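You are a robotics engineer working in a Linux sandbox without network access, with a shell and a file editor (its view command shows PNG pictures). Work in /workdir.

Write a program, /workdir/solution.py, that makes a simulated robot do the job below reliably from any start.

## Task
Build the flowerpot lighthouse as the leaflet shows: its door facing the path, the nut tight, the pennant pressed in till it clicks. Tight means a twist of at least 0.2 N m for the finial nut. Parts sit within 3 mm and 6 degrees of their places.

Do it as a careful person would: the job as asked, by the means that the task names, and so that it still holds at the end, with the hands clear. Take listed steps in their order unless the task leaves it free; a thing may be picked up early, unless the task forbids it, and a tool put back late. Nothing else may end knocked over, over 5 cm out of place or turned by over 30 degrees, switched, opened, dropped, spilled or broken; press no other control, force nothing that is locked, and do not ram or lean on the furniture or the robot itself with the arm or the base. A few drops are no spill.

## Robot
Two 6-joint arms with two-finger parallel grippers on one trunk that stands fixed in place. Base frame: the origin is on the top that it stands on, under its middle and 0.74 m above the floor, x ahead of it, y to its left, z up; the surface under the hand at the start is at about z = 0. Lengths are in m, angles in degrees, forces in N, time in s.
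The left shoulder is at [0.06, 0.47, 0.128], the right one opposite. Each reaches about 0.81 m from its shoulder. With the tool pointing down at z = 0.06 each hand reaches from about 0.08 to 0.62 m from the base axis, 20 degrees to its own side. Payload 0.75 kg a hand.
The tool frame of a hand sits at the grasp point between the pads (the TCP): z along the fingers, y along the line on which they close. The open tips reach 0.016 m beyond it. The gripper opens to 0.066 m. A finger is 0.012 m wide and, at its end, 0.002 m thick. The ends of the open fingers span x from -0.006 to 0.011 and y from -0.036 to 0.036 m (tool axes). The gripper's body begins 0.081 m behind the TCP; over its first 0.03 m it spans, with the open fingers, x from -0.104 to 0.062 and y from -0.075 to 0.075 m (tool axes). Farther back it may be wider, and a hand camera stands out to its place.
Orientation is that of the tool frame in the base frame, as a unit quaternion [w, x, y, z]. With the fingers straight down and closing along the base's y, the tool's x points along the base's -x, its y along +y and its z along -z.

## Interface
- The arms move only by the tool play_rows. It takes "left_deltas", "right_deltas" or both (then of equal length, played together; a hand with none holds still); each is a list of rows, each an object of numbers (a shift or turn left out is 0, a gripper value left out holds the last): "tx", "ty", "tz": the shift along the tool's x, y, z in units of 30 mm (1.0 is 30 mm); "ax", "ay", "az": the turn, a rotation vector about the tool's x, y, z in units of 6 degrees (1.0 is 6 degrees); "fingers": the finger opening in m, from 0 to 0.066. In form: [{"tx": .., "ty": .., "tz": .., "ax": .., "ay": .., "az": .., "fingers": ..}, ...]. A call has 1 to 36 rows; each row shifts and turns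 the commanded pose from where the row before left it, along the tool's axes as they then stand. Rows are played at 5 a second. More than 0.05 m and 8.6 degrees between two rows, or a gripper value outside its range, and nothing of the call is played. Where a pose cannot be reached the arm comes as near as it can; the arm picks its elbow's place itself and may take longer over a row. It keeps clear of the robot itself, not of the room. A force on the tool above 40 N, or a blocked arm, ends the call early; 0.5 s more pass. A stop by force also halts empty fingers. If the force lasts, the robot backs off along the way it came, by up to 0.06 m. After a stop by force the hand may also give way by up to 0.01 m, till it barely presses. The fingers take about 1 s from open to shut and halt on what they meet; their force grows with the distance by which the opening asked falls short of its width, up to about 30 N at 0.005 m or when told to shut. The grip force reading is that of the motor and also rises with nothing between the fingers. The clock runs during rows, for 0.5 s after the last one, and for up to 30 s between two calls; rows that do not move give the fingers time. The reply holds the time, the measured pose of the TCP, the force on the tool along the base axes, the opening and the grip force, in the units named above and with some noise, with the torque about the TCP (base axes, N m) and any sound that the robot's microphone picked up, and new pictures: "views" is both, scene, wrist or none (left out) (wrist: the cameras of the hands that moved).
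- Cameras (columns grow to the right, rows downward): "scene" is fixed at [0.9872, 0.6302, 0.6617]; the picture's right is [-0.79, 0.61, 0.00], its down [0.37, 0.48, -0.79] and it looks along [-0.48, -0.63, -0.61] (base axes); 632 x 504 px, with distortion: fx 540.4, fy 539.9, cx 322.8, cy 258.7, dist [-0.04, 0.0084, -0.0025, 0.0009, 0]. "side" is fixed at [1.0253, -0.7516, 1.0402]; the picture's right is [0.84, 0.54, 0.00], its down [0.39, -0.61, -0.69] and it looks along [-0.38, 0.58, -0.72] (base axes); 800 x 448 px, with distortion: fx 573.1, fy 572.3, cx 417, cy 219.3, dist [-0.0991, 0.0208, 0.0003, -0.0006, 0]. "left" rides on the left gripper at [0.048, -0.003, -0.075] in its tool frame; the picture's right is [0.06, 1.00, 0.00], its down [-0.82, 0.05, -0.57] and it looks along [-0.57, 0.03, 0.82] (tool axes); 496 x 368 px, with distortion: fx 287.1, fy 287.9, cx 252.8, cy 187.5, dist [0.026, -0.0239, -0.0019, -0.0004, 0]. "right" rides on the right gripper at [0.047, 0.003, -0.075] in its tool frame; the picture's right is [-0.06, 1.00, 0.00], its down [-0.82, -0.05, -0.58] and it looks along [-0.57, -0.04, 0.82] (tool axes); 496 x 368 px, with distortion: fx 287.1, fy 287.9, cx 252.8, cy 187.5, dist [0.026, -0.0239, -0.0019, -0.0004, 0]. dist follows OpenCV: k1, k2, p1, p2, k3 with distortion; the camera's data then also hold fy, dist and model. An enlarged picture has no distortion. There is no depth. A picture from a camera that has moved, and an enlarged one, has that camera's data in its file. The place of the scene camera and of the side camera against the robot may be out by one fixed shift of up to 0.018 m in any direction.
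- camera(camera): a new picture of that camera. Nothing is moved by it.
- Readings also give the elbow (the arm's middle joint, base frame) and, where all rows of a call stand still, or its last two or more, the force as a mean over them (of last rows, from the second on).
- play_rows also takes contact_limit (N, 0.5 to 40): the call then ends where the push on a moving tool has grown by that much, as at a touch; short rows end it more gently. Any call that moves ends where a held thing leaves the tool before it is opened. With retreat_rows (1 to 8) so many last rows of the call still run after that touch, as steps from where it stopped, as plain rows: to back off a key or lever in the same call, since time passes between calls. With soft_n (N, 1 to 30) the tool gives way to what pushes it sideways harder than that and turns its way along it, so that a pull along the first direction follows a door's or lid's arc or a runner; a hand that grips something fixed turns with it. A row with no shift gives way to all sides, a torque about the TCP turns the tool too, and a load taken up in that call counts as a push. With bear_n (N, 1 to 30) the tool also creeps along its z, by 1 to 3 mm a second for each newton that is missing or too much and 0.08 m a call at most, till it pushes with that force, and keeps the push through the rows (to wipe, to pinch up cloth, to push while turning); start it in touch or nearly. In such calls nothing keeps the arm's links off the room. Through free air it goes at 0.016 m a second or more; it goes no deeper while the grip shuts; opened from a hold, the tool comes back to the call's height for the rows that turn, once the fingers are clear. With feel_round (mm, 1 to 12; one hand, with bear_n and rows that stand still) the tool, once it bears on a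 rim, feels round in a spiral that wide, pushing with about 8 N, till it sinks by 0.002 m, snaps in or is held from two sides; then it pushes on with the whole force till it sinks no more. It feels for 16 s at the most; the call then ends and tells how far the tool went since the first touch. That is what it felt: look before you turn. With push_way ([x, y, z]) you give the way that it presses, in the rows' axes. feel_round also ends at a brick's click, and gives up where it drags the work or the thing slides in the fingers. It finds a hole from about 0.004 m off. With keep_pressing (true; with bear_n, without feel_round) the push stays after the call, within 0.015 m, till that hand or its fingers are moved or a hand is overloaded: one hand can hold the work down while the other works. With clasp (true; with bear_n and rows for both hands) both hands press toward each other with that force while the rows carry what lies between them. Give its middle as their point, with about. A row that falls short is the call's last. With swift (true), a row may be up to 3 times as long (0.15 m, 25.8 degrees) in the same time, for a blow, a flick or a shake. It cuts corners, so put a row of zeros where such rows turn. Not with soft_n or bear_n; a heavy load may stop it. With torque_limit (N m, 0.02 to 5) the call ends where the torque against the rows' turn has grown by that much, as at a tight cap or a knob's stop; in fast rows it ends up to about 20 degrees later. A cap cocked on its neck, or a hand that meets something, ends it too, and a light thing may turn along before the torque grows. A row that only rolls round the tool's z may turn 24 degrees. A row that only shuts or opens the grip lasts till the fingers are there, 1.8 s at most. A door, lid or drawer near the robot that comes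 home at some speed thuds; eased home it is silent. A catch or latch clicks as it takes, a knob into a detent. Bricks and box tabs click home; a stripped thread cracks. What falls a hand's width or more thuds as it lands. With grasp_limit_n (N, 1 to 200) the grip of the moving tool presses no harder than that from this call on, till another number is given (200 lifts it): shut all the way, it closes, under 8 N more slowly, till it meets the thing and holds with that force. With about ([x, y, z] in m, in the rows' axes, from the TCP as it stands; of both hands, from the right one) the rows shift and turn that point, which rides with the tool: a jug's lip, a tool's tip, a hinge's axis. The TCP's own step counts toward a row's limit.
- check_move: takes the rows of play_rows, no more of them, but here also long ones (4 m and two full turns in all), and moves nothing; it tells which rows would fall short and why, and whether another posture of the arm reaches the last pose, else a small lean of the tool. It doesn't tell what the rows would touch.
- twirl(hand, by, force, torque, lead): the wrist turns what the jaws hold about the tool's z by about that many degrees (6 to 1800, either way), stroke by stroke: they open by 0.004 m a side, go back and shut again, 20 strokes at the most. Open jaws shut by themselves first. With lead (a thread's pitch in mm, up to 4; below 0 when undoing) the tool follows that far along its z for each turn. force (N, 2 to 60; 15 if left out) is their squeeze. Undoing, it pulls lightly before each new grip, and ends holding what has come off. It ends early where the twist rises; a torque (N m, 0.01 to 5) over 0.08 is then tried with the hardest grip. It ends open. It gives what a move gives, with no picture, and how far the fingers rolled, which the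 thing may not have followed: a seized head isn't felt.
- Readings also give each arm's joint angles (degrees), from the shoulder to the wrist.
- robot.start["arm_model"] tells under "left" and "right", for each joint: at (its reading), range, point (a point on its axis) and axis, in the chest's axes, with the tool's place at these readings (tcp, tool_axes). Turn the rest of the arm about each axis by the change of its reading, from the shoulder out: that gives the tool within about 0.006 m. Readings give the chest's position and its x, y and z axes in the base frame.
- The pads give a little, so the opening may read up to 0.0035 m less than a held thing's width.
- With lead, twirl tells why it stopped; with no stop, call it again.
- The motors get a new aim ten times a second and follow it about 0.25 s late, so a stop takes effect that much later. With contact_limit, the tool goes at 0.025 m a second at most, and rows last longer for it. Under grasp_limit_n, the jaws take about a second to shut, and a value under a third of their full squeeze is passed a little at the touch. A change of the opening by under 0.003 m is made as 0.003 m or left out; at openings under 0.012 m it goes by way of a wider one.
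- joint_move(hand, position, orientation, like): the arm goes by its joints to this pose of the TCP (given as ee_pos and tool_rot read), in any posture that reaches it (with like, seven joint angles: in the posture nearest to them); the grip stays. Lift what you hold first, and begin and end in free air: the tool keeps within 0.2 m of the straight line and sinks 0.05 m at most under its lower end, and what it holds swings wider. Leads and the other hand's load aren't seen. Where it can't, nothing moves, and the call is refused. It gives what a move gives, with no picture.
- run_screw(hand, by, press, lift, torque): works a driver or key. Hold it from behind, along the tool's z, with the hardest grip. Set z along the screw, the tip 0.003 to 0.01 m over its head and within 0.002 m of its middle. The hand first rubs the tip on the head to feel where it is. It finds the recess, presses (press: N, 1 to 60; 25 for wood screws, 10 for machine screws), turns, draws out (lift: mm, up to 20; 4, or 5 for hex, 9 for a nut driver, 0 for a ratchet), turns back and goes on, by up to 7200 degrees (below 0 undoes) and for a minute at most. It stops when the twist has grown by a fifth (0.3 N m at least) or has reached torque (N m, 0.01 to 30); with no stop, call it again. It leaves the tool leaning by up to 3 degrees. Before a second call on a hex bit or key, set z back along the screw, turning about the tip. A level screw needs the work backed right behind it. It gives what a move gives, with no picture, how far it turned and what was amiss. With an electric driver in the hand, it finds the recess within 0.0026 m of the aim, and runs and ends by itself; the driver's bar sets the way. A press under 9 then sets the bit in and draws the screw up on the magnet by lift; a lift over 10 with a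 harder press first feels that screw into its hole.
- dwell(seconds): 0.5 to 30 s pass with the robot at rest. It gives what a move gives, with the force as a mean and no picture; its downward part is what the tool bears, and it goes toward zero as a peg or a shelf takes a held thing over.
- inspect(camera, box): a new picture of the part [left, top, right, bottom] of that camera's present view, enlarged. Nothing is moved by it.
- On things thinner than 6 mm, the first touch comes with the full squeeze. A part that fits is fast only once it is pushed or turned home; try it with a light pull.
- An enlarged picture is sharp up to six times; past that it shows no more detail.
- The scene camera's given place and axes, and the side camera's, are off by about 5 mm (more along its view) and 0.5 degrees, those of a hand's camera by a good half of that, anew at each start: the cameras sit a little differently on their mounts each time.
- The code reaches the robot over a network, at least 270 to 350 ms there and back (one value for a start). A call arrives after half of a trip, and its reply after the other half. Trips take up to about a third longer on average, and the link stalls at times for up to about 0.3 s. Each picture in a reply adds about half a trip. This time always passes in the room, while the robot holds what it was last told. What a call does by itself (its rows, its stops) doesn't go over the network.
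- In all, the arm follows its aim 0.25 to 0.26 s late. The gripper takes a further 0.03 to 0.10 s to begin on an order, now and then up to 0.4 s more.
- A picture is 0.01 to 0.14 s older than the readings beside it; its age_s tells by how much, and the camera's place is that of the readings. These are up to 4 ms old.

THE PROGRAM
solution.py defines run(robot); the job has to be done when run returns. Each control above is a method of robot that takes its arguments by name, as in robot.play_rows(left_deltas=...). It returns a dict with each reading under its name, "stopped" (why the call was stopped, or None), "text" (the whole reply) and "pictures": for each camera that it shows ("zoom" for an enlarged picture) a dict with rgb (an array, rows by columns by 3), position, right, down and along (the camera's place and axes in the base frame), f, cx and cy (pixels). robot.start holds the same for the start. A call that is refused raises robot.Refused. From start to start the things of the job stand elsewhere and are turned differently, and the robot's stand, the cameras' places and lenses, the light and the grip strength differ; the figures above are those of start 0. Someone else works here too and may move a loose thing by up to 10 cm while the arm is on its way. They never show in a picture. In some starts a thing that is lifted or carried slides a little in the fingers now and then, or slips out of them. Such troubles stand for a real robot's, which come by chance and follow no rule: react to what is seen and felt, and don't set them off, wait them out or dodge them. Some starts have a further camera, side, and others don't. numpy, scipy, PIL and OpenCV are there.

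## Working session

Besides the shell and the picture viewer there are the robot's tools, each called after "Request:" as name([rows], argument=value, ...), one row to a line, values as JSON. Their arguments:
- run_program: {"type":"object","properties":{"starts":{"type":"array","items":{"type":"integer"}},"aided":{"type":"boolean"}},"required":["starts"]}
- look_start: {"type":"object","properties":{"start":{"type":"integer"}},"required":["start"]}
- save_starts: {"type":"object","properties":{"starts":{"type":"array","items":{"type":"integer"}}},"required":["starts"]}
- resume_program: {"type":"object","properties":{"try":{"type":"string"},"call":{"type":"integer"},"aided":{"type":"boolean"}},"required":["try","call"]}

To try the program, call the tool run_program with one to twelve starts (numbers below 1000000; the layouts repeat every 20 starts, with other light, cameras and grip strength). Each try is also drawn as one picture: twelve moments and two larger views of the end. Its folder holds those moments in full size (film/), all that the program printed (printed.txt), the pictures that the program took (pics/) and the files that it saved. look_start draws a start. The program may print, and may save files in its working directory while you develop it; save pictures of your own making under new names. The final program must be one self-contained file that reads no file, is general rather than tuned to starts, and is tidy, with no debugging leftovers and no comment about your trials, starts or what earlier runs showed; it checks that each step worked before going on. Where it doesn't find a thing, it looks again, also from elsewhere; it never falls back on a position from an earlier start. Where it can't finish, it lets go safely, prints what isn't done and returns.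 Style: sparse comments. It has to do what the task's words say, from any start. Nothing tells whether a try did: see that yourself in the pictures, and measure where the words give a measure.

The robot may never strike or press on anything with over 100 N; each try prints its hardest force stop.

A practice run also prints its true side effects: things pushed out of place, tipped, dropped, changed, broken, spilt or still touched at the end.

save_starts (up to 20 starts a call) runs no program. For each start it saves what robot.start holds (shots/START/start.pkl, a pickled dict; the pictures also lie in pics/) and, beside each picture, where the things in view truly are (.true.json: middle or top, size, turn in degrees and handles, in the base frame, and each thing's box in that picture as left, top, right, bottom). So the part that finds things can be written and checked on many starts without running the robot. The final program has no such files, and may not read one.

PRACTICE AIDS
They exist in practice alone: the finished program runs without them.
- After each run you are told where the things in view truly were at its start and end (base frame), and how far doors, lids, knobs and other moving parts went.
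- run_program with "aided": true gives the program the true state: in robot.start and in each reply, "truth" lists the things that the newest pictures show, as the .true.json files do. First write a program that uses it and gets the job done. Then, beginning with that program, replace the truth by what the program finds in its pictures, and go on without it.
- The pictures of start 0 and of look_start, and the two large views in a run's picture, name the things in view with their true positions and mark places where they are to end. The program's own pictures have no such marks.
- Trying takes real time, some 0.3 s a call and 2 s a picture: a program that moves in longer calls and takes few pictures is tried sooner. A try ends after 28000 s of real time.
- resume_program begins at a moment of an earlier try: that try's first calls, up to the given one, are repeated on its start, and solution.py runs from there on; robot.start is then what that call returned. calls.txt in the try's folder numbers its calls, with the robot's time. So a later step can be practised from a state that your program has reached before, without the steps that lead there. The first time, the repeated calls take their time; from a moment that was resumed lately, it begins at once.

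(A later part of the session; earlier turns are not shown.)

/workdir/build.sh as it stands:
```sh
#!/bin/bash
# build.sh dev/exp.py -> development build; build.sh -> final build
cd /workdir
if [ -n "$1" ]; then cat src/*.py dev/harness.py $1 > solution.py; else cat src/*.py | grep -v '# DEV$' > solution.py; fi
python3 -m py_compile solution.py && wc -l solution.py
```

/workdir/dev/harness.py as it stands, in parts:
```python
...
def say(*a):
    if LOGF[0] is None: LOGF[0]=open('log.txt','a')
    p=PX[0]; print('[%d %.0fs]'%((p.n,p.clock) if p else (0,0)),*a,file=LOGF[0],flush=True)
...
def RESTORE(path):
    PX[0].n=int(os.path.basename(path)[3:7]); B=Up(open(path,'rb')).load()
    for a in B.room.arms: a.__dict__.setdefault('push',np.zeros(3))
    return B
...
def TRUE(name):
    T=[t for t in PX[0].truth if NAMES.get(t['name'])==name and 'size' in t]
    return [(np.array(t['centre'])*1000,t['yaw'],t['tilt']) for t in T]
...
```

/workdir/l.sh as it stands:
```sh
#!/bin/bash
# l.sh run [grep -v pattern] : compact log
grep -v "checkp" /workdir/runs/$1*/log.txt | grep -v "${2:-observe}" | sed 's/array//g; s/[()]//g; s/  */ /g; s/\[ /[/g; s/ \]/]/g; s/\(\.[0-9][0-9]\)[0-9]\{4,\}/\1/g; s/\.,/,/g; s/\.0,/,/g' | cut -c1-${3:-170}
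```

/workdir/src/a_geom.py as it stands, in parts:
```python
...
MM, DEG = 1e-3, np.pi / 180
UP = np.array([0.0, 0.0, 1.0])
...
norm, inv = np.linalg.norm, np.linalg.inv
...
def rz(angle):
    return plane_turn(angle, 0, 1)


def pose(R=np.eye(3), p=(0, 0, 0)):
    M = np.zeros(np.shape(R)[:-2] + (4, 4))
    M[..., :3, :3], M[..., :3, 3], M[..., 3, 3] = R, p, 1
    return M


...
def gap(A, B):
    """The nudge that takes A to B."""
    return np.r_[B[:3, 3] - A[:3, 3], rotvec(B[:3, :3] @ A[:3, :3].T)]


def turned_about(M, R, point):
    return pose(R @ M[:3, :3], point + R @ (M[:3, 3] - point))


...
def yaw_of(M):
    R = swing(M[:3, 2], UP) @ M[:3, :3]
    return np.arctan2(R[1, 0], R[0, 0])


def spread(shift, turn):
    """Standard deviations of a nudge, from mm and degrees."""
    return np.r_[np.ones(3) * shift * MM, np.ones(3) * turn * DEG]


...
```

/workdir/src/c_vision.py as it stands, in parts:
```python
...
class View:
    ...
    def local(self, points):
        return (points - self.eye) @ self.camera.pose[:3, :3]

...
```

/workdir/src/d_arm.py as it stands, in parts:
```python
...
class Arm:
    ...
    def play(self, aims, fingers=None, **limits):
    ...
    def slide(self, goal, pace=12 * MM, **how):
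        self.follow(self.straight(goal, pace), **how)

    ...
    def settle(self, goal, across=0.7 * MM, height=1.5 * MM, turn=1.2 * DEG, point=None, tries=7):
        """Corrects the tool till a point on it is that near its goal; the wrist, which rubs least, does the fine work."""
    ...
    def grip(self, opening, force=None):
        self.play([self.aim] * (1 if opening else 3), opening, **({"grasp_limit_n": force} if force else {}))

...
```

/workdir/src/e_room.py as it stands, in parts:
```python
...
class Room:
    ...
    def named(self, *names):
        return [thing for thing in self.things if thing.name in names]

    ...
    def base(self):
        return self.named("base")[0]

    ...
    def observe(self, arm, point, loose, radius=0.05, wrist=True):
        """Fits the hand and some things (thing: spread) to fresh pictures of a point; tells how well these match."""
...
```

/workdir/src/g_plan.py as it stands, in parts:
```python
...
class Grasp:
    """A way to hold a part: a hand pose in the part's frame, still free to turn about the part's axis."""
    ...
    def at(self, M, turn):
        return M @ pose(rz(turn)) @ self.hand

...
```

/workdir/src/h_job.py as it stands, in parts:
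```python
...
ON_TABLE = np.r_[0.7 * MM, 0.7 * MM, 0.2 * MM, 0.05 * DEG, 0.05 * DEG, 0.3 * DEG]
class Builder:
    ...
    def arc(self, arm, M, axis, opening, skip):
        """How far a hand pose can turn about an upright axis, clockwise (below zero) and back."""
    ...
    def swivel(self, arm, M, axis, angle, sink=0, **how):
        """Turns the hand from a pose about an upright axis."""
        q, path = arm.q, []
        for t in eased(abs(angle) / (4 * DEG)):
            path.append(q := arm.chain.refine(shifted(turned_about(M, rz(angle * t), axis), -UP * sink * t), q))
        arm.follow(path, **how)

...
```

```bash
cd /workdir; cat src/e_room.py src/g_plan.py src/h_job.py
```

```text
# ---------------------------------------------------------------- the room

LEVER = np.array([0.6, 0.6, 0.45, 0.2, 0.25, 0.1])
WARY = {"hand": 15 * MM, "finger": 15 * MM, "arm": 20 * MM, "leaflet": 10 * MM}


def patch(link, points, margin):
    middle = (points.min(0) + points.max(0)) / 2
    return link, points, margin, middle, (norm(points - middle, axis=1) + margin).max()


@functools.cache
def arm_patches(opening):
    """Groups of points on the arm: their link, how far each is to stay from things, and a ball round them."""
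    patches = [patch(k, shape.skin(20 * MM)[0], 10 * MM) for k, shape in LINKS.items()]
    points = np.vstack([PALM.skin(9 * MM)[0], *(solid.corners for solid in PALM.solids)])
    patches += [patch(5, points[pick], 3 * MM) for pick in (points[:, 2] < -0.15, (points[:, 2] >= -0.15)
                & (points[:, 0] < -0.03), (points[:, 2] >= -0.15) & (points[:, 0] >= -0.03))]
    for side, shape in FINGERS.items():
        points = np.vstack([shape.skin(4 * MM)[0], shape.solids[0].corners])
        patches.append(patch(5, points + (0, side * opening / 2, 0), np.maximum(-points[:, 2] * 0.035, 0)))
    return patches


class Obstacles:
    """The table and some things as they stand now."""

    def __init__(self, things):
        self.shapes, self.back = [t.shape for t in things], inv(np.array([t.pose for t in things]))
        self.boxes, self.wary = np.array([s.box for s in self.shapes]), [WARY.get(t.name, 0) for t in things]

    def clearance(self, arm, q, opening, load=None, plenty=12 * MM, too_little=-1):
        """How far the arm and its load stay from everything; exact only between too little and plenty."""
        links, patches = arm.chain.links(q), arm_patches(round(opening, 3))
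        if load is not None:
            patches = [*patches, patch(5, carry(load.local, load.shape.skin(6 * MM)[0]), 0)]
        middles, radii = np.array([carry(links[p[0]], p[3]) for p in patches]), np.array([p[4] for p in patches])
        least = plenty
        for i in np.flatnonzero(middles[:, 2] - radii < plenty):
            link, points, margin = patches[i][:3]
            least = min(least, (points @ links[link][2, :3] + links[link][2, 3] - margin).min())
        local = middles @ self.back[:, :3, :3].transpose(0, 2, 1) + self.back[:, None, :3, 3]
        bound = norm(local - local.clip(self.boxes[:, :1], self.boxes[:, 1:]), axis=2) - radii - np.c_[self.wary]
        for k, i in zip(*np.unravel_index(np.argsort(bound, None), bound.shape)):
            if bound[k, i] > least or least < too_little:
                break
            link, points, margin = patches[i][:3]
            points, margin = carry(self.back[k] @ links[link], points), np.broadcast_to(margin, len(points))
            near = norm(points - points.clip(*self.boxes[k]), axis=1) < max(least, 0) + margin + self.wary[k] + MM
            if near.any():
                least = min(least, (self.shapes[k].distance(points[near]) - margin[near]).min() - self.wary[k])
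        return least


class Room:
    """The fixed cameras, the things on the table and both arms."""

    def __init__(self, robot):
        self.robot, self.things = robot, []
        self.arms = [Arm(robot, name) for name in ("left", "right")]
        self.lenses = {name: robot.start["pictures"][name] for name in ("scene", "side")
                       if name in robot.start["pictures"]}
        self.cameras = {name: Frame(camera_pose(lens)) for name, lens in self.lenses.items()}

    def named(self, *names):
        return [thing for thing in self.things if thing.name in names]

    @property
    def base(self):
        return self.named("base")[0]

    @property
    def landmarks(self):
        return [t for t in self.things if t.name not in ("leaflet", "clutter", "tube")]

    def bodies(self, but=None):
        return [frame for arm in self.arms if arm is not but for frame in arm.body]

    # ------------------------------------------------------------ seeing

    def zoom(self, name, point, radius):
        lens, camera = self.lenses[name], self.cameras[name]
        p = carry(inv(camera.pose), point)
        u = p[:2] / p[2]
        u = u * (1 + lens["dist"][0] * (u @ u)) * lens["f"] + (lens["cx"], lens["cy"])
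        size = np.array(lens["rgb"].shape[1::-1])
        half = size * np.clip(radius / p[2] * lens["f"] / size[1], 1 / 12, 1 / 2)
        u = np.clip(u, half, size - half)
        reply = self.robot.inspect(camera=name, box=np.r_[u - half, u + half].round().astype(int).tolist())
        return View(reply["pictures"]["zoom"], camera, self.bodies())

    def watch(self, point, radius=0.05):
        return [self.zoom(name, point, radius) for name in self.cameras]

    def observe(self, arm, point, loose, radius=0.05, wrist=True):
        """Fits the hand and some things (thing: spread) to fresh pictures of a point; tells how well these match."""
        views = self.watch(point, radius) + ([arm.view()] if wrist else [])
        fingers, start = list(arm.fingers.values()), arm.hand.local
        still = [t for t in self.landmarks if t not in loose and t is not arm.held]
        means = {frame: frame.local for frame in (arm.hand, *loose)}
        for thing, sigma in loose.items():
            own = views[-1:] if thing is arm.held and wrist else views[:len(self.cameras)]
            locate(thing, [t for t in self.things if thing in t.lineage()], own, sigma, self.things)
        locate(arm.hand, [*loose, *still, *fingers], views, spread(2, 0.7), self.things, 1, 0.65)
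        doubt = fit([*loose, *still, *fingers], views, {arm.hand: spread(2, 0.7)} | loose, self.things, (4, 3, 2),
                    means)
        scores = {thing: match(thing, views, self.things)[0] for thing in loose}
        LOG(self, "observe", arm, views, loose, scores, gap(start, arm.hand.local))  # DEV
        arm.sighted(doubt[arm.hand] if wrist else None)
        return scores

    def learn(self, arm):
        """Finds the errors of an arm from what its camera sees in a few postures."""
        postures = []
        while len(postures) < 25:
            bearing = arm.sign * RNG.uniform(10, 45) * DEG
            point = arm.shoulder * [1, 1, 0] + rz(bearing) @ [RNG.uniform(0.3, 0.48), 0, RNG.uniform(0.17, 0.3)]
            q = arm.solve(leaning(point, bearing + RNG.uniform(-0.6, 0.6), RNG.uniform(0, 30) * DEG))
            if q is not None and self.obstacles(arm).clearance(arm, q, WIDE, None, 0.05) > 0.045:
                seen = carry(inv(arm.chain.tool(q) @ arm.mount), np.array([t.middle for t in self.landmarks]))
                postures.append((np.sum(norm(seen[:, :2] / [0.75, 0.55], axis=1) < seen[:, 2]), q))
        postures = [q for _, q in sorted(postures, key=lambda p: -p[0])[:15]]
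        for _ in range(8):
            known = [s[0] for s in arm.sightings]
            if len(known) == 4:
                return
            q = postures.pop(int(np.argmax([min([norm(q - k) for k in known], default=0) for q in postures])))
            self.travel(arm, q, WIDE, 0.04)
            view, sigma = arm.view(), spread(8, 3) / (1 + len(known) / 2)
            score = locate(arm.hand, self.landmarks, [view], sigma, self.things, 4, 0.6)
            LOG(self, "learn", arm, [view], self.landmarks, score, gap(arm.chain.tool(arm.q), arm.hand.local))  # DEV
            if score > 0.4:
                arm.sighted(fit(self.landmarks, [view], {arm.hand: spread(8, 3)}, self.things, (3, 2))[arm.hand])
                arm.find_fingers(view, self.things)
        raise Trouble(f"the {arm.name} camera does not recognise the table")

    # ------------------------------------------------------------ keeping clear

    def obstacles(self, arm, skip=(), other_arm=True):
        others = self.things + self.bodies(arm) * other_arm
        return Obstacles([thing for thing in others if thing not in skip and thing is not arm.held])

    def route(self, arm, goal, opening, margin):
        """Postures that lead to the goal along clear straight lines in the joints."""
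        obstacles = self.obstacles(arm)
        ends = [(arm.chain.tool(q), obstacles.clearance(arm, q, opening, arm.held, margin + 2 * MM))
                for q in (arm.q, goal)]

        def clear(q):
            M = arm.chain.tool(q)
            need = min(margin, *(c - 2 * MM + 0.15 * norm(gap(M, E)[:3]) for E, c in ends))
            return obstacles.clearance(arm, q, opening, arm.held, need + MM, need) > need

        def open_way(i, j):
            if (i, j) not in known:
                steps = arm.sweep(nodes[i], nodes[j], 18 * MM)
                known[i, j] = all(clear(steps[k]) for k in RNG.permutation(len(steps)))
            return known[i, j]

        nodes, known = [arm.q, goal], {}
        for batch in range(6):
            for _ in range(12 * bool(batch)):
                M = arm.chain.tool(arm.q + (goal - arm.q) * RNG.choice([0, 1, RNG.random()]))
                back = unit((arm.shoulder - M[:3, 3]) * [1, 1, 0])
                M = shifted(M, UP * RNG.uniform(0.03, max(0.33 - M[2, 3], 0.08)) + back * RNG.uniform(0, 0.04 * batch)
                            + RNG.normal(size=3) * 0.01 * batch)
                if (q := arm.solve(M)) is not None and clear(q):
                    nodes.append(q)
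            ways = [(0, *via, 1) for n in range(3) for via in itertools.permutations(range(2, len(nodes)), n)]
            ways.sort(key=lambda w: sum(0.15 + norm((nodes[i] - nodes[j]) * LEVER) for i, j in zip(w, w[1:])))
            for way in ways:
                legs = list(zip(way, way[1:]))
                if all(known.get(leg, True) for leg in legs) and all(open_way(*leg) for leg in legs):
                    return [nodes[i] for i in way]
        raise Trouble(f"no clear way for the {arm.name} arm")

    def travel(self, arm, goal, opening=None, margin=0.025):
        arm.chain = Chain(arm.sign, arm.errors)
        way = self.route(arm, goal, max(arm.opening, opening or 0), margin)
        arm.follow([q for a, b in zip(way, way[1:]) for q in arm.sweep(a, b) + [b]], opening)

    def park(self, arm):
        goal = arm.solve(leaning(arm.shoulder * [1, 1, 0] + [0.27, 0, 0.25], 0, 10 * DEG))
        if np.abs(goal - arm.q).max() > 5 * DEG:
            self.travel(arm, goal)


# ---------------------------------------------------------------- choosing grasps

GRIPS = {  # height of the pads on the part and its width there, in mm
    "large": [(54, 56)], "medium": [(46, 49)], "small": [(38, 42)], "spacer": [(26, 19), (19, 19)],
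    "saucer": [(10, 58)], "bead": [(15, 23), (11, 23)], "tube": [(22, 38.4)], "roof": [(10, 50)],
    "tree": [(25, 26)], "nut": [(10, 26)], "pennant": [(17, 13)], "hut": [(18, 49)],
}
TURNS = np.arange(36) * 10 * DEG
STANDOFF, TIGHT = 0.05, 0.8 * MM


class Grasp:
    """A way to hold a part: a hand pose in the part's frame, still free to turn about the part's axis."""

    def __init__(self, name, height, width, lean, flip, depth):
        self.name, self.width, self.lean, self.flip = name, width * MM, lean * DEG, flip
        self.hand = (leaning(UP * height * MM, 0, lean * DEG) @ pose(rz(np.pi * flip))
                     @ pose(p=(-3.4 * MM, 0, -depth * MM)))
        self.cost = 0.6 * flip + 0.15 * (depth - 10) + 0.3 * ((height, width) != GRIPS[name][0])

    def at(self, M, turn):
        return M @ pose(rz(turn)) @ self.hand

    def span(self, turn):
        return 32 * MM if self.name == "hut" and abs(np.sin(turn)) > 0.5 else self.width

    def opening(self, turn):
        return min(self.span(turn) + 16 * MM, WIDE)


def grasps(name):
    return sorted((Grasp(name, *grip, lean, flip, depth) for grip in GRIPS[name] for flip in (0, 1)
                   for lean in (0, 15, 30, 40, 47, 52, 56, 60, 66, 75, 90) for depth in (10, 14)),
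                  key=lambda g: g.cost)


def strain(q):
    """How awkward postures are."""
    _, _, elbow, roll, bend, twist = np.moveaxis(q, -1, 0) / DEG
    over = [(50 - elbow) / 10, (22 - abs(bend)) / 10, (bend - 105) / 8, (-bend - 85) / 8, (abs(twist) - 145) / 10]
    return np.nan_to_num(np.sum(np.maximum(over, 0) ** 2, 0) + (roll / 100) ** 2, nan=np.inf)


def backed(M, distance=STANDOFF):
    return M @ pose(p=(0, 0, -distance))


class Visit:
    """The cost of a hand coming to a part that rests at a pose, and lifting it, for each turn of a grasp."""

    def __init__(self, arm, grasp, at, rise, obstacles):
        self.arm, self.grasp, self.obstacles, self.checked = arm, grasp, obstacles, set()
        M = grasp.at(at, TURNS)
        self.q = arm.chain.solve(np.array([M, backed(M, 0.02), backed(M)]
                                          + [shifted(M, UP * rise * share) for share in (0.25, 0.5, 1)]))
        self.cost = strain(self.q).max(0) + 0.003 * (np.ptp(self.q, axis=0) / DEG / 4).max(1) ** 2
        self.cost[(M[:, 2, 2] > 0.1) | np.isnan(self.cost) | (grasp.name == "hut") & (np.arange(36) % 9 > 0)] = np.inf

    def check(self, k):
        self.checked.add(k)
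        least, opening = 10 * MM, self.grasp.opening(TURNS[k])
        for n, spare in enumerate(np.array([0, 1, 4, 1, 1, 4]) * MM):
            if least > TIGHT:
                least = self.obstacles[n > 2].clearance(self.arm, self.q[n, k], opening, None, least + spare,
                                                        TIGHT + spare) - spare
        self.cost[k] += (2 * MM / least) ** 2 if least > TIGHT else np.inf


def best_pair(start, end, turn_cost, limit):
    """The cheapest turns of a grasp at both ends of a carry; clearances are checked only as they matter."""
    between = turn_cost(wrap(TURNS[None] - TURNS[:, None]))
    while True:
        total = start.cost[:, None] + end.cost + between
        a, b = np.unravel_index(np.argmin(total), total.shape)
        if not total[a, b] < limit:
            return None
        if b not in end.checked:
            end.check(b)
        elif a not in start.checked:
            start.check(a)
        else:
            return total[a, b], TURNS[a], TURNS[b]


def turn_cost(name):
    if name == "hut":
        return lambda turn: np.where(np.abs(np.sin(turn)) < 0.01, 0, np.inf)
    return lambda turn: np.abs(turn) * (0.5 if name in ("large", "pennant") else 0)


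def plan_carry(room, part, start, end, rise, limit=12):
    """The best (cost, arm, grasp, turn at the start, turn at the end) to carry a part between two poses."""
    others, best, options = [t for t in room.things if t is not part], None, []
    around = [(Obstacles([*others, Frame(at, part.shape)]), Obstacles(others)) for at in (start, end)]
    for arm, grasp in itertools.product(room.arms, grasps(part.name)):
        if max(norm((M[:3, 3] - arm.shoulder)[:2]) for M in (start, end)) < 0.82:
            here, there = Visit(arm, grasp, start, 0.05, around[0]), Visit(arm, grasp, end, rise, around[1])
            options.append((grasp.cost + here.cost.min() + there.cost.min(), arm, grasp, here, there))
    for bound, arm, grasp, here, there in sorted(options, key=lambda o: o[0]):
        if bound < limit and (pair := best_pair(here, there, turn_cost(part.name), limit - grasp.cost)):
            best = pair[0] + grasp.cost, arm, grasp, *pair[1:]
            limit = best[0] - 0.15
    return best


# ---------------------------------------------------------------- the job

# name, seat on the base in mm, how far the part travels from first engaging to its seat, height of its mouth
STEPS = (("tree", (-69.5, -18.5, 12.5), 10, 0), ("hut", (71, -12, 22.5), 9, 0), ("large", (0, 0, 22.8), 150, 57),
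         ("spacer", (0, 0, 84.8), 145, 0), ("medium", (0, 0, 73.8), 107, 49), ("spacer", (0, 0, 127.8), 102, 0),
         ("small", (0, 0, 124.8), 64, 41), ("saucer", (0, 0, 170.8), 59, 0), ("bead", (0, 0, 175.3), 55, 0),
         ("tube", (0, 0, 175.3), 55, 0), ("roof", (0, 0, 204.3), 26, 0), ("nut", (0, 0, 221.5), 8.5, 0),
         ("pennant", (0, 0, 236.5), 11, 0))
ON_TABLE = np.r_[0.7 * MM, 0.7 * MM, 0.2 * MM, 0.05 * DEG, 0.05 * DEG, 0.3 * DEG]


class Builder:
    def __init__(self, room):
        self.room = room

    def pick(self, arm, part, grasp, turn, force=15):
        room, opening = self.room, grasp.opening(turn)
        room.travel(arm, arm.solve(backed(grasp.at(part.pose, turn))), opening)
        if room.observe(arm, part.middle, {part: spread(1.5, 2)}, 0.06)[part] < 0.4:
            raise Trouble(f"the {part.name} is not where it was")
        goal = grasp.at(part.pose, turn)
        arm.slide(shifted(backed(goal, 0.012), UP * 2 * MM))
        arm.settle(shifted(backed(goal, 0.012), UP * 2 * MM), 2 * MM, 3 * MM, 2 * DEG)
        arm.slide(goal)
        arm.settle(goal, 1.2 * MM, 1.5 * MM, 2 * DEG)
        say("   at grasp", gap(goal, arm.hand.pose) / spread(1, 1))  # DEV
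        arm.grip(0, force)
        say("   shut", arm.opening, grasp.span(turn), arm.force, PX[0].last[arm.name + "_gripper_force"])  # DEV
        if abs(arm.opening - grasp.span(turn)) > 6 * MM:
            raise Trouble(f"the {part.name} is not between the fingers")
        part.ride(arm.hand)
        arm.held = part
        part.local = shifted(part.local, -carry(part.local, part.shape.middle) * [0, 1, 0])
        arm.slide(shifted(arm.hand.pose, UP * 0.045))

    def let_go(self, arm, opening):
        arm.grip(opening)
        arm.play([arm.aim] * 2)
        arm.held.ride(None)
        arm.held = None

    def insert(self, arm, part, turn, seat, depth, mouth):
        room, base = self.room, self.room.base

        def off():
            """Where the part's mouth is, from where it will be when the part is seated."""
            return carry(inv(base.pose) @ part.pose, UP * mouth) - seat - UP * mouth

        def raised(height):
            at = inv(base.pose) @ part.pose
            spin = np.round(yaw_of(at) / np.pi) * np.pi if part.name == "hut" else yaw_of(at)
            return base.pose @ pose(rz(spin), seat + UP * height) @ inv(part.local)

        def look(sigma, wrist=False):
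            point = carry(base.pose, seat + UP * (off()[2] + part.shape.middle[2] / 2))
            room.observe(arm, point, {part: sigma, base: ON_TABLE}, 0.06, wrist)
            say("   seen", (off() - UP * depth) / MM, tilt_of(part.pose) / DEG, TRUE(part.name))  # DEV

        room.travel(arm, arm.solve(base.pose @ pose(rz(turn), seat + UP * (depth + mouth + 0.02)) @ inv(part.local)))
        look(spread(1.5, 3), True)
        for _ in range(8):
            if off()[2] > depth + 10 * MM:
                arm.slide(raised(depth + 6 * MM))
            arm.settle(raised(depth + 4 * MM), 0.5 * MM, 2 * MM, 1.5 * DEG, carry(part.pose, UP * mouth))
            look(spread(0.5, 1))
            if norm(off()[:2]) > 1 * MM:
                continue
            arm.slide(raised(depth - 10 * MM), 4 * MM, learn=0)
            say("   lowered", (off() - UP * depth) / MM, arm.force)  # DEV
            look(spread(1, 2))
            if off()[2] < depth - 3 * MM or part.name in ("nut", "pennant"):
                break
            arm.slide(shifted(arm.hand.pose, UP * 5 * MM))
        else:
            raise Trouble(f"the {part.name} does not go in")
        if part.name in ("nut", "pennant"):
            return
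        if off()[2] > 12 * MM:
            arm.slide(raised(5 * MM), learn=0)
        arm.slide(raised(-3 * MM), 3 * MM, learn=0)
        say("   seat", off() / MM, arm.force)  # DEV

    def arc(self, arm, M, axis, opening, skip):
        """How far a hand pose can turn about an upright axis, clockwise (below zero) and back."""
        obstacles, ends = self.room.obstacles(arm, skip), []
        for step in (-4 * DEG, 4 * DEG):
            angle, before = 0, arm.chain.solve(M)
            while abs(angle) < 100 * DEG:
                q = arm.chain.solve(turned_about(M, rz(angle + step), axis))
                if (strain(q) > max(2.5, strain(before)) or np.abs(q - before).max() > 15 * DEG
                        or obstacles.clearance(arm, q, opening) < 2 * MM):
                    break
                angle, before = angle + step, q
            ends.append(angle)
        return ends

    def swivel(self, arm, M, axis, angle, sink=0, **how):
        """Turns the hand from a pose about an upright axis."""
        q, path = arm.q, []
        for t in eased(abs(angle) / (4 * DEG)):
            path.append(q := arm.chain.refine(shifted(turned_about(M, rz(angle * t), axis), -UP * sink * t), q))
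        arm.follow(path, **how)

    def steady(self, arm):
        """Holds the base down with shut fingertips."""
        room, options = self.room, []
        obstacles = room.obstacles(arm, other_arm=False)
        for x, y, side, lean in itertools.product(range(-80, 81, 20), (-56, -28, 0, 28, 56), (-20, 0, 20), (35, 45, 55)):
            point = carry(room.base.pose, np.array([x, y, 29]) * MM)
            M = leaning(point, arm.bearing(point) + side * DEG, lean * DEG) @ pose(p=-FINGER_TIP[1])
            if (cost := strain(q := arm.chain.solve(M))) < 4 and obstacles.clearance(arm, q, 0.004, None, 7 * MM) > 5 * MM:
                aside = abs(np.sin(arm.bearing(point) - arm.bearing(room.base.middle))) * 0.6
                options.append((cost + np.hypot(x, y) / 30 + aside * 20 + abs(side) / 40, M))
        M = min(options, key=lambda o: o[0])[1]
        room.travel(arm, arm.solve(shifted(backed(M, 0.02), UP * 0.02)), 0.004)
        room.observe(arm, M[:3, 3], {room.base: ON_TABLE}, 0.08)
        arm.slide(M)
        arm.settle(M, 2.5 * MM, 3 * MM, 3 * DEG)
        arm.slide(shifted(M, -UP * 8 * MM), 4 * MM, learn=0)
        arm.bear(-UP * 10)
```

```bash
cd /workdir; cat dev/harness.py dev/steps.py dev/e1.py dev/e3.py dev/e8.py dev/load.py dev/tools.py; cat mont.py
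```

```text
# ================================================================ DEV harness
import pickle,time,os,sys,traceback,glob
np.set_printoptions(precision=1,suppress=True,linewidth=200,legacy="1.25")
NAMES={'lighthouse base':'base','large tower pot':'large','medium tower pot':'medium','small tower pot':'small','wooden spacer':'spacer','gallery saucer':'saucer','lamp bead':'bead','lantern tube':'tube','lantern roof':'roof','toy hut':'hut','toy tree':'tree','finial nut':'nut','blue pennant':'pennant','ware board':'board','leaflet':'leaflet'}
class Proxy:
    def __init__(s,r,n=0): s.r,s.n,s.start,s.clock,s.truth,s.last=r,n,r.start,0,{},None; s.take(r.start)
    def take(s,rep):
        s.clock=rep.get('clock',s.clock); s.last=rep if 'left_moment' in rep else s.last
        if rep.get('truth'): s.truth=rep['truth']
    def __getattr__(s,k):
        f=getattr(s.r,k)
        if k=='Refused': return f
        def g(**kw):
            rep=f(**kw); s.n+=1; s.take(rep)
            snd=[l for l in rep.get('text','').split('\n') if 'sound' in l.lower() or 'heard' in l.lower()]
            if snd or rep.get('stopped'): say('   !!',snd,rep.get('stopped'))
            return rep
        return g
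PX=[None]; LOGF=[None]; NPIC=[0]
def say(*a):
    if LOGF[0] is None: LOGF[0]=open('log.txt','a')
    p=PX[0]; print('[%d %.0fs]'%((p.n,p.clock) if p else (0,0)),*a,file=LOGF[0],flush=True)
def dev_overlay(view,things,others=(),size=None):
    im=view.rgb[:,:,::-1].copy(); g=np.clip(110/im.mean(),1,2.2); im=(255*(im/255.)**(1/g**0.8)).astype(np.uint8)
    for t in things:
        p,n=view.outline(t,[*things,*others],120)
        for u in view.project(p): cv2.circle(im,tuple(int(x*16) for x in u),14,(0,255,0) if t.name!='finger' else (255,0,255),-1,cv2.LINE_AA,4)
    return cv2.resize(im,None,fx=400/im.shape[0],fy=400/im.shape[0],interpolation=cv2.INTER_AREA)
def dev_save(tag,views,things,others=()):
    os.makedirs('dbg',exist_ok=True); im=np.hstack([dev_overlay(v,things,others) for v in views]); NPIC[0]+=1
    name='%04d_%s'%(PX[0].n if PX[0] else NPIC[0],tag); cv2.putText(im,name,(4,16),0,0.55,(0,255,255),1,cv2.LINE_AA); cv2.imwrite('dbg/'+name+'.jpg',im)
def LOG(room,tag,arm,views,things,score,d):
    sc={t.name:round(float(s),2) for t,s in score.items()} if isinstance(score,dict) else round(float(score),2)
    say('  ',tag,arm.name if arm else '',sc,'moved',d/spread(1,1))
    dev_save(tag,views,list(dict.fromkeys([*things,*(room.named('base') if room else []),*(arm.fingers.values() if arm else [])])),room.things if room else ())
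def JOINTS(arm,aim,way,goal,learn):
    with open('joints.txt','a') as f: print(arm.sign,learn,int(arm.held is not None),*np.r_[aim,way,goal,arm.q,arm.aim,arm.force,arm.moment,arm.push].round(6),file=f)
class Pk(pickle.Pickler):
    def persistent_id(s,o):
        if isinstance(o,Proxy): return ('robot',)
        if isinstance(o,type) and globals().get(o.__name__) is o and o.__module__==Proxy.__module__: return ('class',o.__name__)
        if isinstance(o,Shape):
            for k,v in SHAPES.items():
                if v is o: return ('SHAPES',k)
            for k,v in LINKS.items():
                if v is o: return ('LINKS',k)
            for k,v in FINGERS.items():
                if v is o: return ('FINGERS',k)
            if o is PALM: return ('class','PALM')
class Up(pickle.Unpickler):
    def persistent_load(s,p): return PX[0] if p[0]=='robot' else globals()[p[1]] if p[0]=='class' else globals()[p[0]][p[1]]
def CHECK(state,label):
    with open('ck_%04d_%s.pkl'%(PX[0].n,label),'wb') as f: Pk(f,2).dump(state)
    say('== checkpoint',label)
def RESTORE(path):
    PX[0].n=int(os.path.basename(path)[3:7]); B=Up(open(path,'rb')).load()
    for a in B.room.arms: a.__dict__.setdefault('push',np.zeros(3))
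    return B
def true_things(T):
    out=[]
    for t in T:
        if t['name'] in NAMES and 'size' in t and not any(norm(np.array(t['centre'])-o.t['centre'])<1e-6 for o in out) and abs(t['centre'][1])<0.6:
            n=NAMES[t['name']]; s=SHAPES[n]; R=rz(t['yaw']*DEG); c=np.array(t['centre'],float)-UP*0.0005
            f=Frame(pose(R,c-R@s.middle),s,n); f.t=t; out.append(f)
    return out
def aided_survey(room):
    T=list(PX[0].start['truth'])
    for a in room.arms: room.travel(a,a.solve(leaning(a.shoulder*[1,1,0]+[0.27,0,0.3],0,10*DEG)),WIDE)
    wide=[]
    for p in((0.52,-0.28,0.02),(0.52,0,0.08),(0.52,0.27,0.02)):
        for n in room.cameras: wide.append(room.zoom(n,np.array(p),0.2)); T+=PX[0].truth
    th=room.things=true_things(T)
    big=room.named('base','board'); up=[t for t in th if t.t['tilt']==0 and t.name not in('tube','board','base','leaflet')]
    m0={c:c.pose for c in room.cameras.values()}|{t:t.pose for t in th}
    for c in room.cameras.values(): say('cam',locate(c,big+up,[v for v in wide if v.camera is c],spread(10,0.4),rounds=3,enough=0.6))
    fr={c:spread(15,0.6) for c in room.cameras.values()}|{t:np.r_[[1*MM]*2,.3*MM,1e-4,1e-4,1*DEG] for t in big+up}
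    fit(big+up,wide,fr,means=m0); fit(big+up,wide,fr,means=m0)
    for t in th:
        if t.t['tilt']>0:
            views=room.watch(np.array(t.t['centre']),0.05); best=None; cen=np.array(t.t['centre'])
            for a in np.arange(0,360,30)*DEG:
              for sp in ((0,) if t.name not in('pennant',) else (90,-90)):
                R=rot(np.array([np.cos(a),np.sin(a),0])*t.t['tilt']*DEG)@rz(t.t['yaw']*DEG if t.name!='pennant' else a+(sp+90)*DEG)
                t.pose=pose(R,cen-R@t.shape.middle); hunt(t,[t],views,spread(2,8),th,200); fit([t],views,{t:spread(2,8)},th); s=match(t,views,th)[0]
                if best is None or s>best[0]: best=s,t.pose
            t.pose=best[1]
    say('things',[(t.name,round(match(t,wide,th)[0],2)) for t in th]); dev_save('survey',wide[:3],th); dev_save('survey2',wide[3:],th)
def TRUE(name):
    T=[t for t in PX[0].truth if NAMES.get(t['name'])==name and 'size' in t]
    return [(np.array(t['centre'])*1000,t['yaw'],t['tilt']) for t in T]
def run(robot):
    PX[0]=Proxy(robot); t0=time.process_time()
    try: dev_main(PX[0])
    except Exception: say(traceback.format_exc()); print(traceback.format_exc()[-600:])
    print('cpu',time.process_time()-t0)
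def step(B,k):
    room=B.room; name,seat,depth,mouth=STEPS[k]; seat=np.array(seat)*MM; depth*=MM; mouth*=MM
    part=[t for t in room.named(name) if t.parent is None][0]; t0=time.time()
    plan=plan_carry(room,part,part.pose,room.base.pose@pose(p=seat),depth+mouth+0.02,40)
    if plan is None: say('NO PLAN',name); return
    cost,arm,g,a,b=plan
    for o in room.arms:
        if o is not arm: room.park(o)
    say('plan',name,round(cost,2),arm.name,round(g.lean/DEG),g.flip,round(a/DEG),round(b/DEG),round(time.time()-t0,1)); B.pick(arm,part,g,a); opening=g.opening(a)
    B.insert(arm,part,b-a,seat,depth,mouth)
    if name in('nut','pennant'): CHECK(B,name+'_on'); return
    B.let_go(arm,opening); arm.slide(backed(arm.hand.pose))
    room.observe(arm,part.middle,{part:spread(1,2),room.base:ON_TABLE},0.07,False); part.ride(room.base)
    say('placed',name,part.local[:3,3]/MM,tilt_of(part.local)/DEG,yaw_of(part.local)/DEG,TRUE(name),TRUE('base')); CHECK(B,name)
def dev_main(robot):
    room=Room(robot); aided_survey(room); B=Builder(room); CHECK(B,'survey')
    for a in room.arms:
        room.learn(a); say('errors',a.errors/np.r_[[DEG]*6,spread(1,1),spread(1,1)]); room.park(a)
    CHECK(B,'learnt')
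    part=room.named('large')[0]; seat=room.base.pose@pose(p=UP*PLATE); t0=time.time()
    plan=plan_carry(room,part,part.pose,seat,0.225); cost,arm,g,a,b=plan
    say('plan',cost,arm.name,g.lean/DEG,g.flip,a/DEG,b/DEG,time.time()-t0)
    B.pick(arm,part,g,a); say('force',arm.force)
    l0=part.local; room.observe(arm,part.middle,{part:spread(2,4)},0.07); say('in hand',gap(l0,part.local)/spread(1,1),part.middle*1000,tilt_of(part.pose)/DEG,TRUE('large'))
    CHECK(B,'held')
def dev_main(robot):
    B=RESTORE('/workdir/runs/014_start0/ck_0044_learnt.pkl'); room=B.room; arm=room.arms[1]; base=room.base
    h=arm.bearing(base.middle)-15*DEG; G=leaning(carry(base.pose,UP*0.10),h,62*DEG)@pose(p=(-3.4*MM,0,-6*MM))
    say('clear',room.clearance(arm,arm.solve(G),0.03),arm.solve(G)/DEG)
    room.travel(arm,arm.solve(backed(G)),0.03); room.observe(arm,carry(base.pose,UP*0.08),{base:np.r_[spread(1,1)[:2],.2*MM,1e-3,1e-3,.01]},0.1)
    arm.slide(G); arm.settle(G,1*MM,2*MM,2*DEG); say('f0',arm.force); arm.grip(0,200); say('shut',arm.opening,arm.force,robot.last['right_gripper_force'])
    base.ride(arm.hand); arm.held=base; z0=arm.hand.pose[2,3]
    for k in range(5):
        arm.slide(shifted(arm.hand.pose,UP*(z0+0.012-arm.hand.pose[2,3])),4*MM); say('lift',(arm.hand.pose[2,3]-z0)/MM,arm.force,arm.bias/DEG)
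        if arm.hand.pose[2,3]>z0+0.009: break
    room.observe(arm,carry(base.pose,UP*0.08),{base:spread(2,2)},0.14,False); say('base',base.pose[:3,3]/MM,tilt_of(base.pose)/DEG,TRUE('base'))
    goal=pose(rz(yaw_of(base.pose)+40*DEG),(0.48,-0.035,0.012))
    arm.slide(goal@inv(base.local),8*MM); room.observe(arm,carry(base.pose,UP*0.08),{base:spread(2,4)},0.14,False); say('base',base.pose[:3,3]/MM,yaw_of(base.pose)/DEG,tilt_of(base.pose)/DEG,TRUE('base'),arm.force)
    arm.bias*=0
    arm.slide(shifted(arm.hand.pose,-UP*(base.pose[2,3]+0.002)),3*MM,learn=0); say('down',base.pose[:3,3]/MM,arm.force)
    B.let_go(arm,0.03); arm.slide(backed(arm.hand.pose))
    room.observe(arm,carry(base.pose,UP*0.08),{base:spread(2,2)},0.14,False); say('base',base.pose[:3,3]/MM,yaw_of(base.pose)/DEG,tilt_of(base.pose)/DEG,TRUE('base')); CHECK(B,'moved')
def step(B,k):
    room=B.room; name,seat,depth,mouth=STEPS[k]; seat=np.array(seat)*MM; depth*=MM; mouth*=MM
    part=[t for t in room.named(name) if t.parent is None][0]; t0=time.time()
    plan=plan_carry(room,part,part.pose,room.base.pose@pose(p=seat),depth+mouth+0.02,40)
    if plan is None: say('NO PLAN',name); return
    cost,arm,g,a,b=plan
    for o in room.arms:
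        if o is not arm: room.park(o)
    say('plan',name,round(cost,2),arm.name,round(g.lean/DEG),g.flip,round(a/DEG),round(b/DEG),round(time.time()-t0,1)); B.pick(arm,part,g,a); opening=g.opening(a)
    B.insert(arm,part,b-a,seat,depth,mouth)
    if name in('nut','pennant'): CHECK(B,name+'_on'); return
    B.let_go(arm,opening); arm.slide(backed(arm.hand.pose))
    room.observe(arm,part.middle,{part:spread(1,2),room.base:ON_TABLE},0.07,False); part.ride(room.base)
    say('placed',name,part.local[:3,3]/MM,tilt_of(part.local)/DEG,yaw_of(part.local)/DEG,TRUE(name),TRUE('base')); CHECK(B,name)
def dev_main(robot):
    B=RESTORE(glob.glob('/workdir/runs/020_start0/ck*s13.pkl')[0]); room=B.room; arm,other=room.arms; nut=room.named('nut')[0]; base=room.base; nut.ride(base)
    B.steady(other); say('steady',other.force,other.hand.pose[:3,3]/MM,other.q/DEG)
    g=Grasp('nut',10,26,50,0,10)
    def look():
        base.pose=pose(rz(yaw_of(base.pose)),base.pose[:3,3]); nut.local=pose(p=UP*nut.local[2,3])
        room.observe(arm,nut.middle-UP*0.02,{base:ON_TABLE*2,nut:np.r_[.4*MM,.4*MM,1*MM,.001,.001,.01]},0.06,False)
        say('  nut',nut.local[:3,3]/MM,TRUE('nut'),TRUE('base'),TRUE('roof'))
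    def centred(): return g.at(pose(p=nut.pose[:3,3]),yaw_of(arm.hand.pose@inv(g.hand)))
    arm.slide(centred())
    for k in range(18):
        M=centred(); axis=nut.pose[:3,3].copy(); lo,hi=B.arc(arm,M,axis,0.04,[nut]); B.swivel(arm,M,axis,hi)
        look(); near=nut.local[2,3]<0.2224
        M=centred(); arm.settle(M,0.8*MM,2*MM,2*DEG,tries=3); arm.grip(0,20); axis=nut.pose[:3,3].copy(); lo,hi=B.arc(arm,M,axis,0.04,[nut]); say('stroke',k,lo/DEG,arm.force,arm.moment*100,arm.opening)
        if near: CHECK(B,'n%d'%k)
        n=6 if near else 2
        for i in range(n):
            B.swivel(arm,turned_about(M,rz(lo*i/n),axis),axis,lo/n,learn=0); say('   turned',gap(turned_about(M,rz(lo*(i+1)/n),axis),arm.hand.pose)/spread(1,1),arm.force,arm.moment*100,arm.opening)
            if arm.moment[2]>0.3: break
        tight=arm.moment[2]>0.3
        if tight: look()
        arm.grip(0.038); nut.local=shifted(nut.local,UP*lo/(2*np.pi)*1.25*MM)
        if tight: look(); CHECK(B,'tight'); break
import os,glob
os.environ['OMP_NUM_THREADS']=os.environ['OPENBLAS_NUM_THREADS']='1'
for _f in sorted(glob.glob('/workdir/src/*.py'))+['/workdir/dev/harness.py','/workdir/dev/tools.py']: exec(compile(open(_f).read(),_f,'exec'))
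LOGF[0]=sys.stdout
def offline(path):
    class R: start={}
    PX[0]=Proxy(R()); return RESTORE(path)
import pickle,sys,glob,time,json,os
sys.path.insert(0,'/workdir')
from mont import mont
np.set_printoptions(precision=2,suppress=True,linewidth=200)
NAMES={'lighthouse base':'base','large tower pot':'large','medium tower pot':'medium','small tower pot':'small','wooden spacer':'spacer','gallery saucer':'saucer','lamp bead':'bead','lantern tube':'tube','lantern roof':'roof','toy hut':'hut','toy tree':'tree','finial nut':'nut','blue pennant':'pennant','ware board':'board'}
def overlay(view,things,others=(),zoom=1,crop=None,col=(0,255,0)):
    im=view.rgb[:,:,::-1].copy(); o=np.zeros(2)
    if crop is not None:
        c=view.project(things[0].middle); r=int(crop*things[0].shape.size/view.pixel(things[0].middle)); zoom=zoom/(2*r); o=np.round(c-r)
        im=cv2.warpAffine(im,np.array([[zoom,0,-o[0]*zoom],[0,zoom,-o[1]*zoom]]),(int(round(2*r*zoom)),)*2,flags=cv2.INTER_CUBIC)
    elif zoom!=1: im=cv2.warpAffine(im,np.array([[zoom,0,0],[0,zoom,0.]]),tuple(int(x*zoom) for x in view.size),flags=cv2.INTER_CUBIC)
    g=np.clip(110/im.mean(),1,2.2); im=(255*(im/255.)**(1/g**0.8)).astype(np.uint8)
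    for t in things:
        p,n=view.outline(t,[*things,*others])
        for u in (view.project(p)-o)*zoom: cv2.circle(im,tuple(int(x*16) for x in u),12,col,-1,cv2.LINE_AA,4)
    return im
def truth(s):
    out=[]
    for f in sorted(glob.glob(f'/workdir/shots/{s}/pics/*.true.json')):
        for t in json.load(open(f))['things']:
            if not any(o['centre']==t['centre'] for o in out): out.append(t)
    return out
import sys,cv2,numpy as np
def mont(ims,cols,out,scale=1.0,labels=None):
    ims=[cv2.imread(i) if isinstance(i,str) else i for i in ims]
    h=max(i.shape[0] for i in ims); w=max(i.shape[1] for i in ims)
    rows=(len(ims)+cols-1)//cols
    M=np.zeros((rows*h,cols*w,3),np.uint8)
    for k,i in enumerate(ims):
        y,x=(k//cols)*h,(k%cols)*w
        M[y:y+i.shape[0],x:x+i.shape[1]]=i
        if labels: cv2.putText(M,str(labels[k]),(x+4,y+16),0,0.55,(0,255,255),1,cv2.LINE_AA)
    if scale!=1: M=cv2.resize(M,None,fx=scale,fy=scale,interpolation=cv2.INTER_AREA if scale<1 else cv2.INTER_CUBIC)
    cv2.imwrite(out,M)
if __name__=='__main__':
    import os
    mont(sys.argv[3:],int(sys.argv[1]),'/tmp/m.png',float(sys.argv[2]),[os.path.basename(a)[:-4] for a in sys.argv[3:]])
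```

View /workdir/start0/pics/000_scene.png

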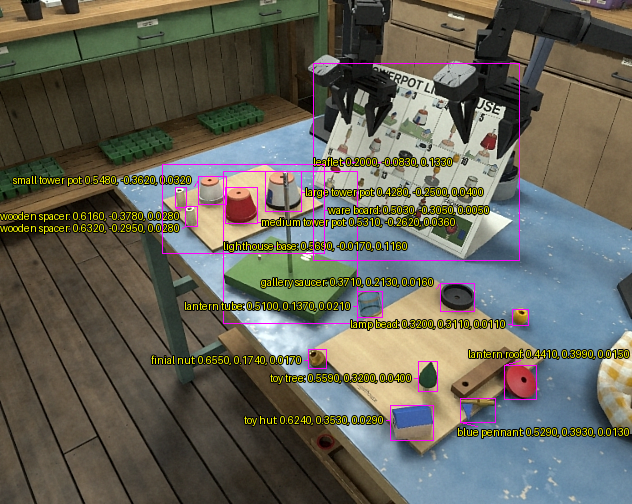

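```bash
cd /workdir; ./l.sh 022 observe 230 | tail -48; cat runs/022_start0/printed.txt | tail -20; ls runs/022_start0
```

```text
[699 1495s] nut [-0.6 0.4 221.8] [[483, -39, 236.], 118, 0] [[483, -39, 116.], -33, 0] [[484, -39, 213.], -42, 0]
[702 1504s] stroke 12 -68.0 [1.1 -2.3 1.8] [10. 9. 1.] 0.0252
[703 1506s] turned [0.2 0.4 -0.9 0.1 -0.1 0.2] [1.5 -3.2 3.3] [10. 9. 2.] 0.0252
[704 1509s] turned [0.5 0.5 -0.9 0.4 -0.1 0.1] [1.6 -2.2 3.8] [6. 10. 4.] 0.0252
[705 1511s] turned [0.7 0.8 -0.9 -0. -0.2 0.2] [4.1 -4.7 -0.2] [0. -8. 3.] 0.0252
[706 1514s] turned [0.9 0.8 -1. 0.2 0.1 0.3] [0.5 0. 0.3] [-3. -10. 2.] 0.0252
[707 1516s] turned [0.9 1. -1.2 0. 0.1 0.4] [0.9 -0.6 0.4] [-8. -7. 5.] 0.0252
[708 1519s] turned [1.1 1. -0.9 0.3 0.3 0.6] [-0.3 -1.2 -0.2] [3. -10. 5.] 0.0252
[712 1525s] nut [-0.3 0.5 221.5] [[483, -39, 236.], 50, 0] [[483, -39, 116.], -33, 0] [[483, -39, 213.], -42, 0]
[713 1531s] stroke 13 -68.0 [0.1 -1.6 1.] [9. 13. -3.] 0.0235
[714 1533s] turned [-0.1 0.1 0.7 0. -0.1 -0.] [0.7 -0.2 0.7] [3. -8. 6.] 0.0235
[715 1536s] turned [0.1 0.2 0.7 0. -0.1 0.1] [0.4 -1.6 1.7] [16. 10. 5.] 0.0235
[716 1538s] turned [0.3 0.3 0.6 0.2 -0.1 0.2] [-0.8 0.3 4.2] [18. 13. -1.] 0.0235
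[717 1541s] turned [0.6 0.3 0.4 0.2 0.1 0.3] [0.4 1.5 -0.2] [-11. -8. 1.] 0.0235
[718 1543s] turned [0.7 0.4 0.5 0.2 0.2 0.4] [-1.4 2.3 -0.2] [-3. -6. 9.] 0.0235
[719 1546s] turned [1. 0.8 0.4 0.4 0.3 0.3] [-2.8 2.4 0.7] [-9. 1. 7.] 0.0235
[723 1553s] nut [-0.5 0.6 221.5] [[483, -39, 236.], -16, 0] [[483, -39, 116.], -33, 0] [[483, -39, 213.], -47, 0]
[724 1558s] stroke 14 -68.0 [-1.9 4.6 -0.1] [-14. 4. 6.] 0.0252
[725 1561s] turned [1.3 -0.5 3.2 -0. -0.3 0.2] [1.5 -3.6 4.] [9. 0. 5.] 0.0249
[726 1563s] turned [1.1 -0.5 2.7 -0. -0.2 -0.2] [0.3 -1.3 4.5] [15. 8. 8.] 0.0235
[727 1566s] turned [1.1 -0.7 2.7 -0.1 -0.2 0.3] [2.7 -3. 2.4] [2. 11. 4.] 0.0235
[728 1568s] turned [0.9 -0.7 2.6 -0.1 -0.1 -0.1] [0.2 1.2 2.6] [-2. -1. 6.] 0.0235
[729 1571s] turned [0.9 -0.6 2.5 -0.4 0.1 0.3] [-0.9 0.5 -0.2] [-4. -3. 8.] 0.0244
[730 1573s] turned [0.5 -0.3 2.3 -0. 0.1 -0.] [-2.8 1.9 0.3] [-7. -15. 7.] 0.0252
[734 1580s] nut [-0.6 0.6 221.5] [[483, -39, 236.], -40, 0] [[483, -39, 116.], -33, 0] [[483, -39, 213.], -55, 0]
[735 1586s] stroke 15 -68.0 [0.8 -1.2 4.3] [8. 8. 0.] 0.0235
[736 1588s] turned [1.2 -0.6 0.3 -0.2 -0.2 0.1] [2. -3.6 2.] [7. 0. 14.] 0.0244
[737 1591s] turned [1.3 -0.8 0.1 -0.2 -0.4 0.2] [2.3 -3.9 2.1] [9. -1. 13.] 0.0252
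[738 1594s] turned [1.1 -0.5 -0.2 0. -0.3 0.1] [2.4 -2.8 1.8] [9. 6. -2.] 0.0252
[739 1596s] turned [0.8 0. -0.2 0.4 -0.1 0.2] [-1. 1.3 0.6] [1. -1. -1.] 0.0241
[740 1598s] turned [1. -0.2 -0.3 0.1 0.2 0.3] [-1.9 1.7 -0.2] [-3. -6. 8.] 0.0241
[741 1601s] turned [0.9 -0.5 -0.6 0.2 0.3 0.2] [-3. 1.7 -0.4] [-7. 2. -2.] 0.0249
[745 1608s] nut [-0.5 0.7 221.5] [[483, -39, 236.], -46, 0] [[483, -39, 116.], -33, 0] [[483, -39, 213.], -60, 0]
[749 1619s] stroke 16 -68.0 [0. 1.7 0.6] [2. -2. 0.] 0.0241
[750 1621s] turned [2.6 -0.9 2.3 -0.4 -0.2 0.2] [0.6 -3.3 3.1] [8. -7. 24.] 0.0235
[751 1624s] turned [3.4 -2.2 2.1 -1.1 -0.3 0.1] [5.9 -6.7 3.7] [-8. 15. 8.] 0.0246
[752 1626s] turned [2.1 -1.7 2.5 -0.7 -0.2 0.2] [2.9 -5.3 0.9] [-2. 6. 5.] 0.0252
[753 1628s] turned [0.8 -0.8 2.2 -0.4 0. 0.4] [-2.1 1.6 -0.2] [-8. -9. 2.] 0.0249
[754 1631s] turned [1. -1. 2.1 -0.4 -0. 0.4] [-2.3 1.2 -0.5] [-18. -1. -9.] 0.0235
[755 1634s] turned [0.9 -1.7 2.3 -0.4 0.3 0.4] [-4. 3. -2.1] [-6. -8. 12.] 0.0244
[759 1641s] nut [-0.5 0.7 221.5] [[483, -39, 236.], -51, 0] [[483, -39, 116.], -33, 0] [[483, -39, 213.], -64, 0]
[761 1648s] stroke 17 -68.0 [-1.8 3.9 -0.6] [-1. -1. -6.] 0.0249
[762 1651s] turned [0.7 -0.4 0.3 0. -0.4 0.1] [1.8 -2.6 0.] [-2. -4. 0.] 0.0238
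[763 1653s] turned [0.8 -0.4 0.1 -0.2 -0.2 -0.] [3. -3.6 1.4] [7. -10. 11.] 0.0244
[764 1656s] turned [0.6 -0.1 0. -0.2 -0.1 0.] [2.1 -2.8 0.5] [-4. -12. 6.] 0.0252
[765 1658s] turned [0.5 -0. -0. -0. 0.3 0.4] [-1.3 -0.2 -0.7] [3. -2. 3.] 0.0252
[766 1660s] turned [0.4 0.8 0. -0. 0.2 0.4] [-2.9 2.6 0.] [0. -5. -2.] 0.0241
[767 1663s] turned [0.6 -0.7 -0.1 0.1 0.4 0.4] [-4.7 2.8 -0.6] [-9. -4. 8.] 0.0241
cpu 50.858740352
calls.txt
ck_0678_n10.pkl
ck_0689_n11.pkl
ck_0702_n12.pkl
ck_0713_n13.pkl
ck_0724_n14.pkl
ck_0735_n15.pkl
ck_0749_n16.pkl
ck_0761_n17.pkl
dbg
film
film.png
joints.txt
log.txt
pics
printed.txt
solution.py
```

```bash
cd /workdir; cat > dev/e9.py <<'EOF'
def dev_main(robot):
    B=RESTORE('/workdir/runs/022_start0/ck_0724_n14.pkl'); room=B.room; arm,other=room.arms; nut=room.named('nut')[0]; base=room.base
    say([k for k in robot.start.keys()])
    def look():
        base.pose=pose(rz(yaw_of(base.pose)),base.pose[:3,3]); nut.local=pose(p=UP*nut.local[2,3])
        room.observe(arm,nut.middle-UP*0.02,{base:ON_TABLE*2,nut:np.r_[.4*MM,.4*MM,1*MM,.001,.001,.01]},0.06,False)
        say('  nut',nut.local[:3,3]/MM,TRUE('nut'),TRUE('base'),TRUE('roof'))
    for depth,lim in ((10,0.25),(10,0.25),(4,0.25),(4,0.25),(0,0.25)):
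        g=Grasp('nut',8 if depth<10 else 10,26,50,0,depth)
        def centred(): return g.at(pose(p=nut.pose[:3,3]),yaw_of(arm.hand.pose@inv(g.hand)))
        arm.grip(0.038); arm.slide(centred())
        M=centred(); axis=nut.pose[:3,3].copy(); lo,hi=B.arc(arm,M,axis,0.04,[nut]); B.swivel(arm,M,axis,hi)
        look()
        M=centred(); arm.settle(M,0.8*MM,1.5*MM,2*DEG,tries=3); arm.grip(0,200); arm.play([arm.aim]*3); axis=nut.pose[:3,3].copy(); lo,hi=B.arc(arm,M,axis,0.04,[nut]); say('stroke depth',depth,lo/DEG,arm.force,arm.moment*100,arm.opening,robot.last['left_gripper_force'])
        n=4
        try:
            for i in range(n):
                B.swivel(arm,turned_about(M,rz(lo*i/n),axis),axis,lo/n,learn=0,torque_limit=lim); say('   turned',gap(turned_about(M,rz(lo*(i+1)/n),axis),arm.hand.pose)/spread(1,1),arm.force,arm.moment*100,arm.opening,robot.last['left_gripper_force'])
                if i==0: print(robot.last['text'])
        except Trouble as e: say('STOP',e,gap(M,arm.hand.pose)/spread(1,1),arm.force,arm.moment*100)
    arm.grip(0.038); look()
EOF
./build.sh dev/e9.py
```

```text
1414 solution.py
```

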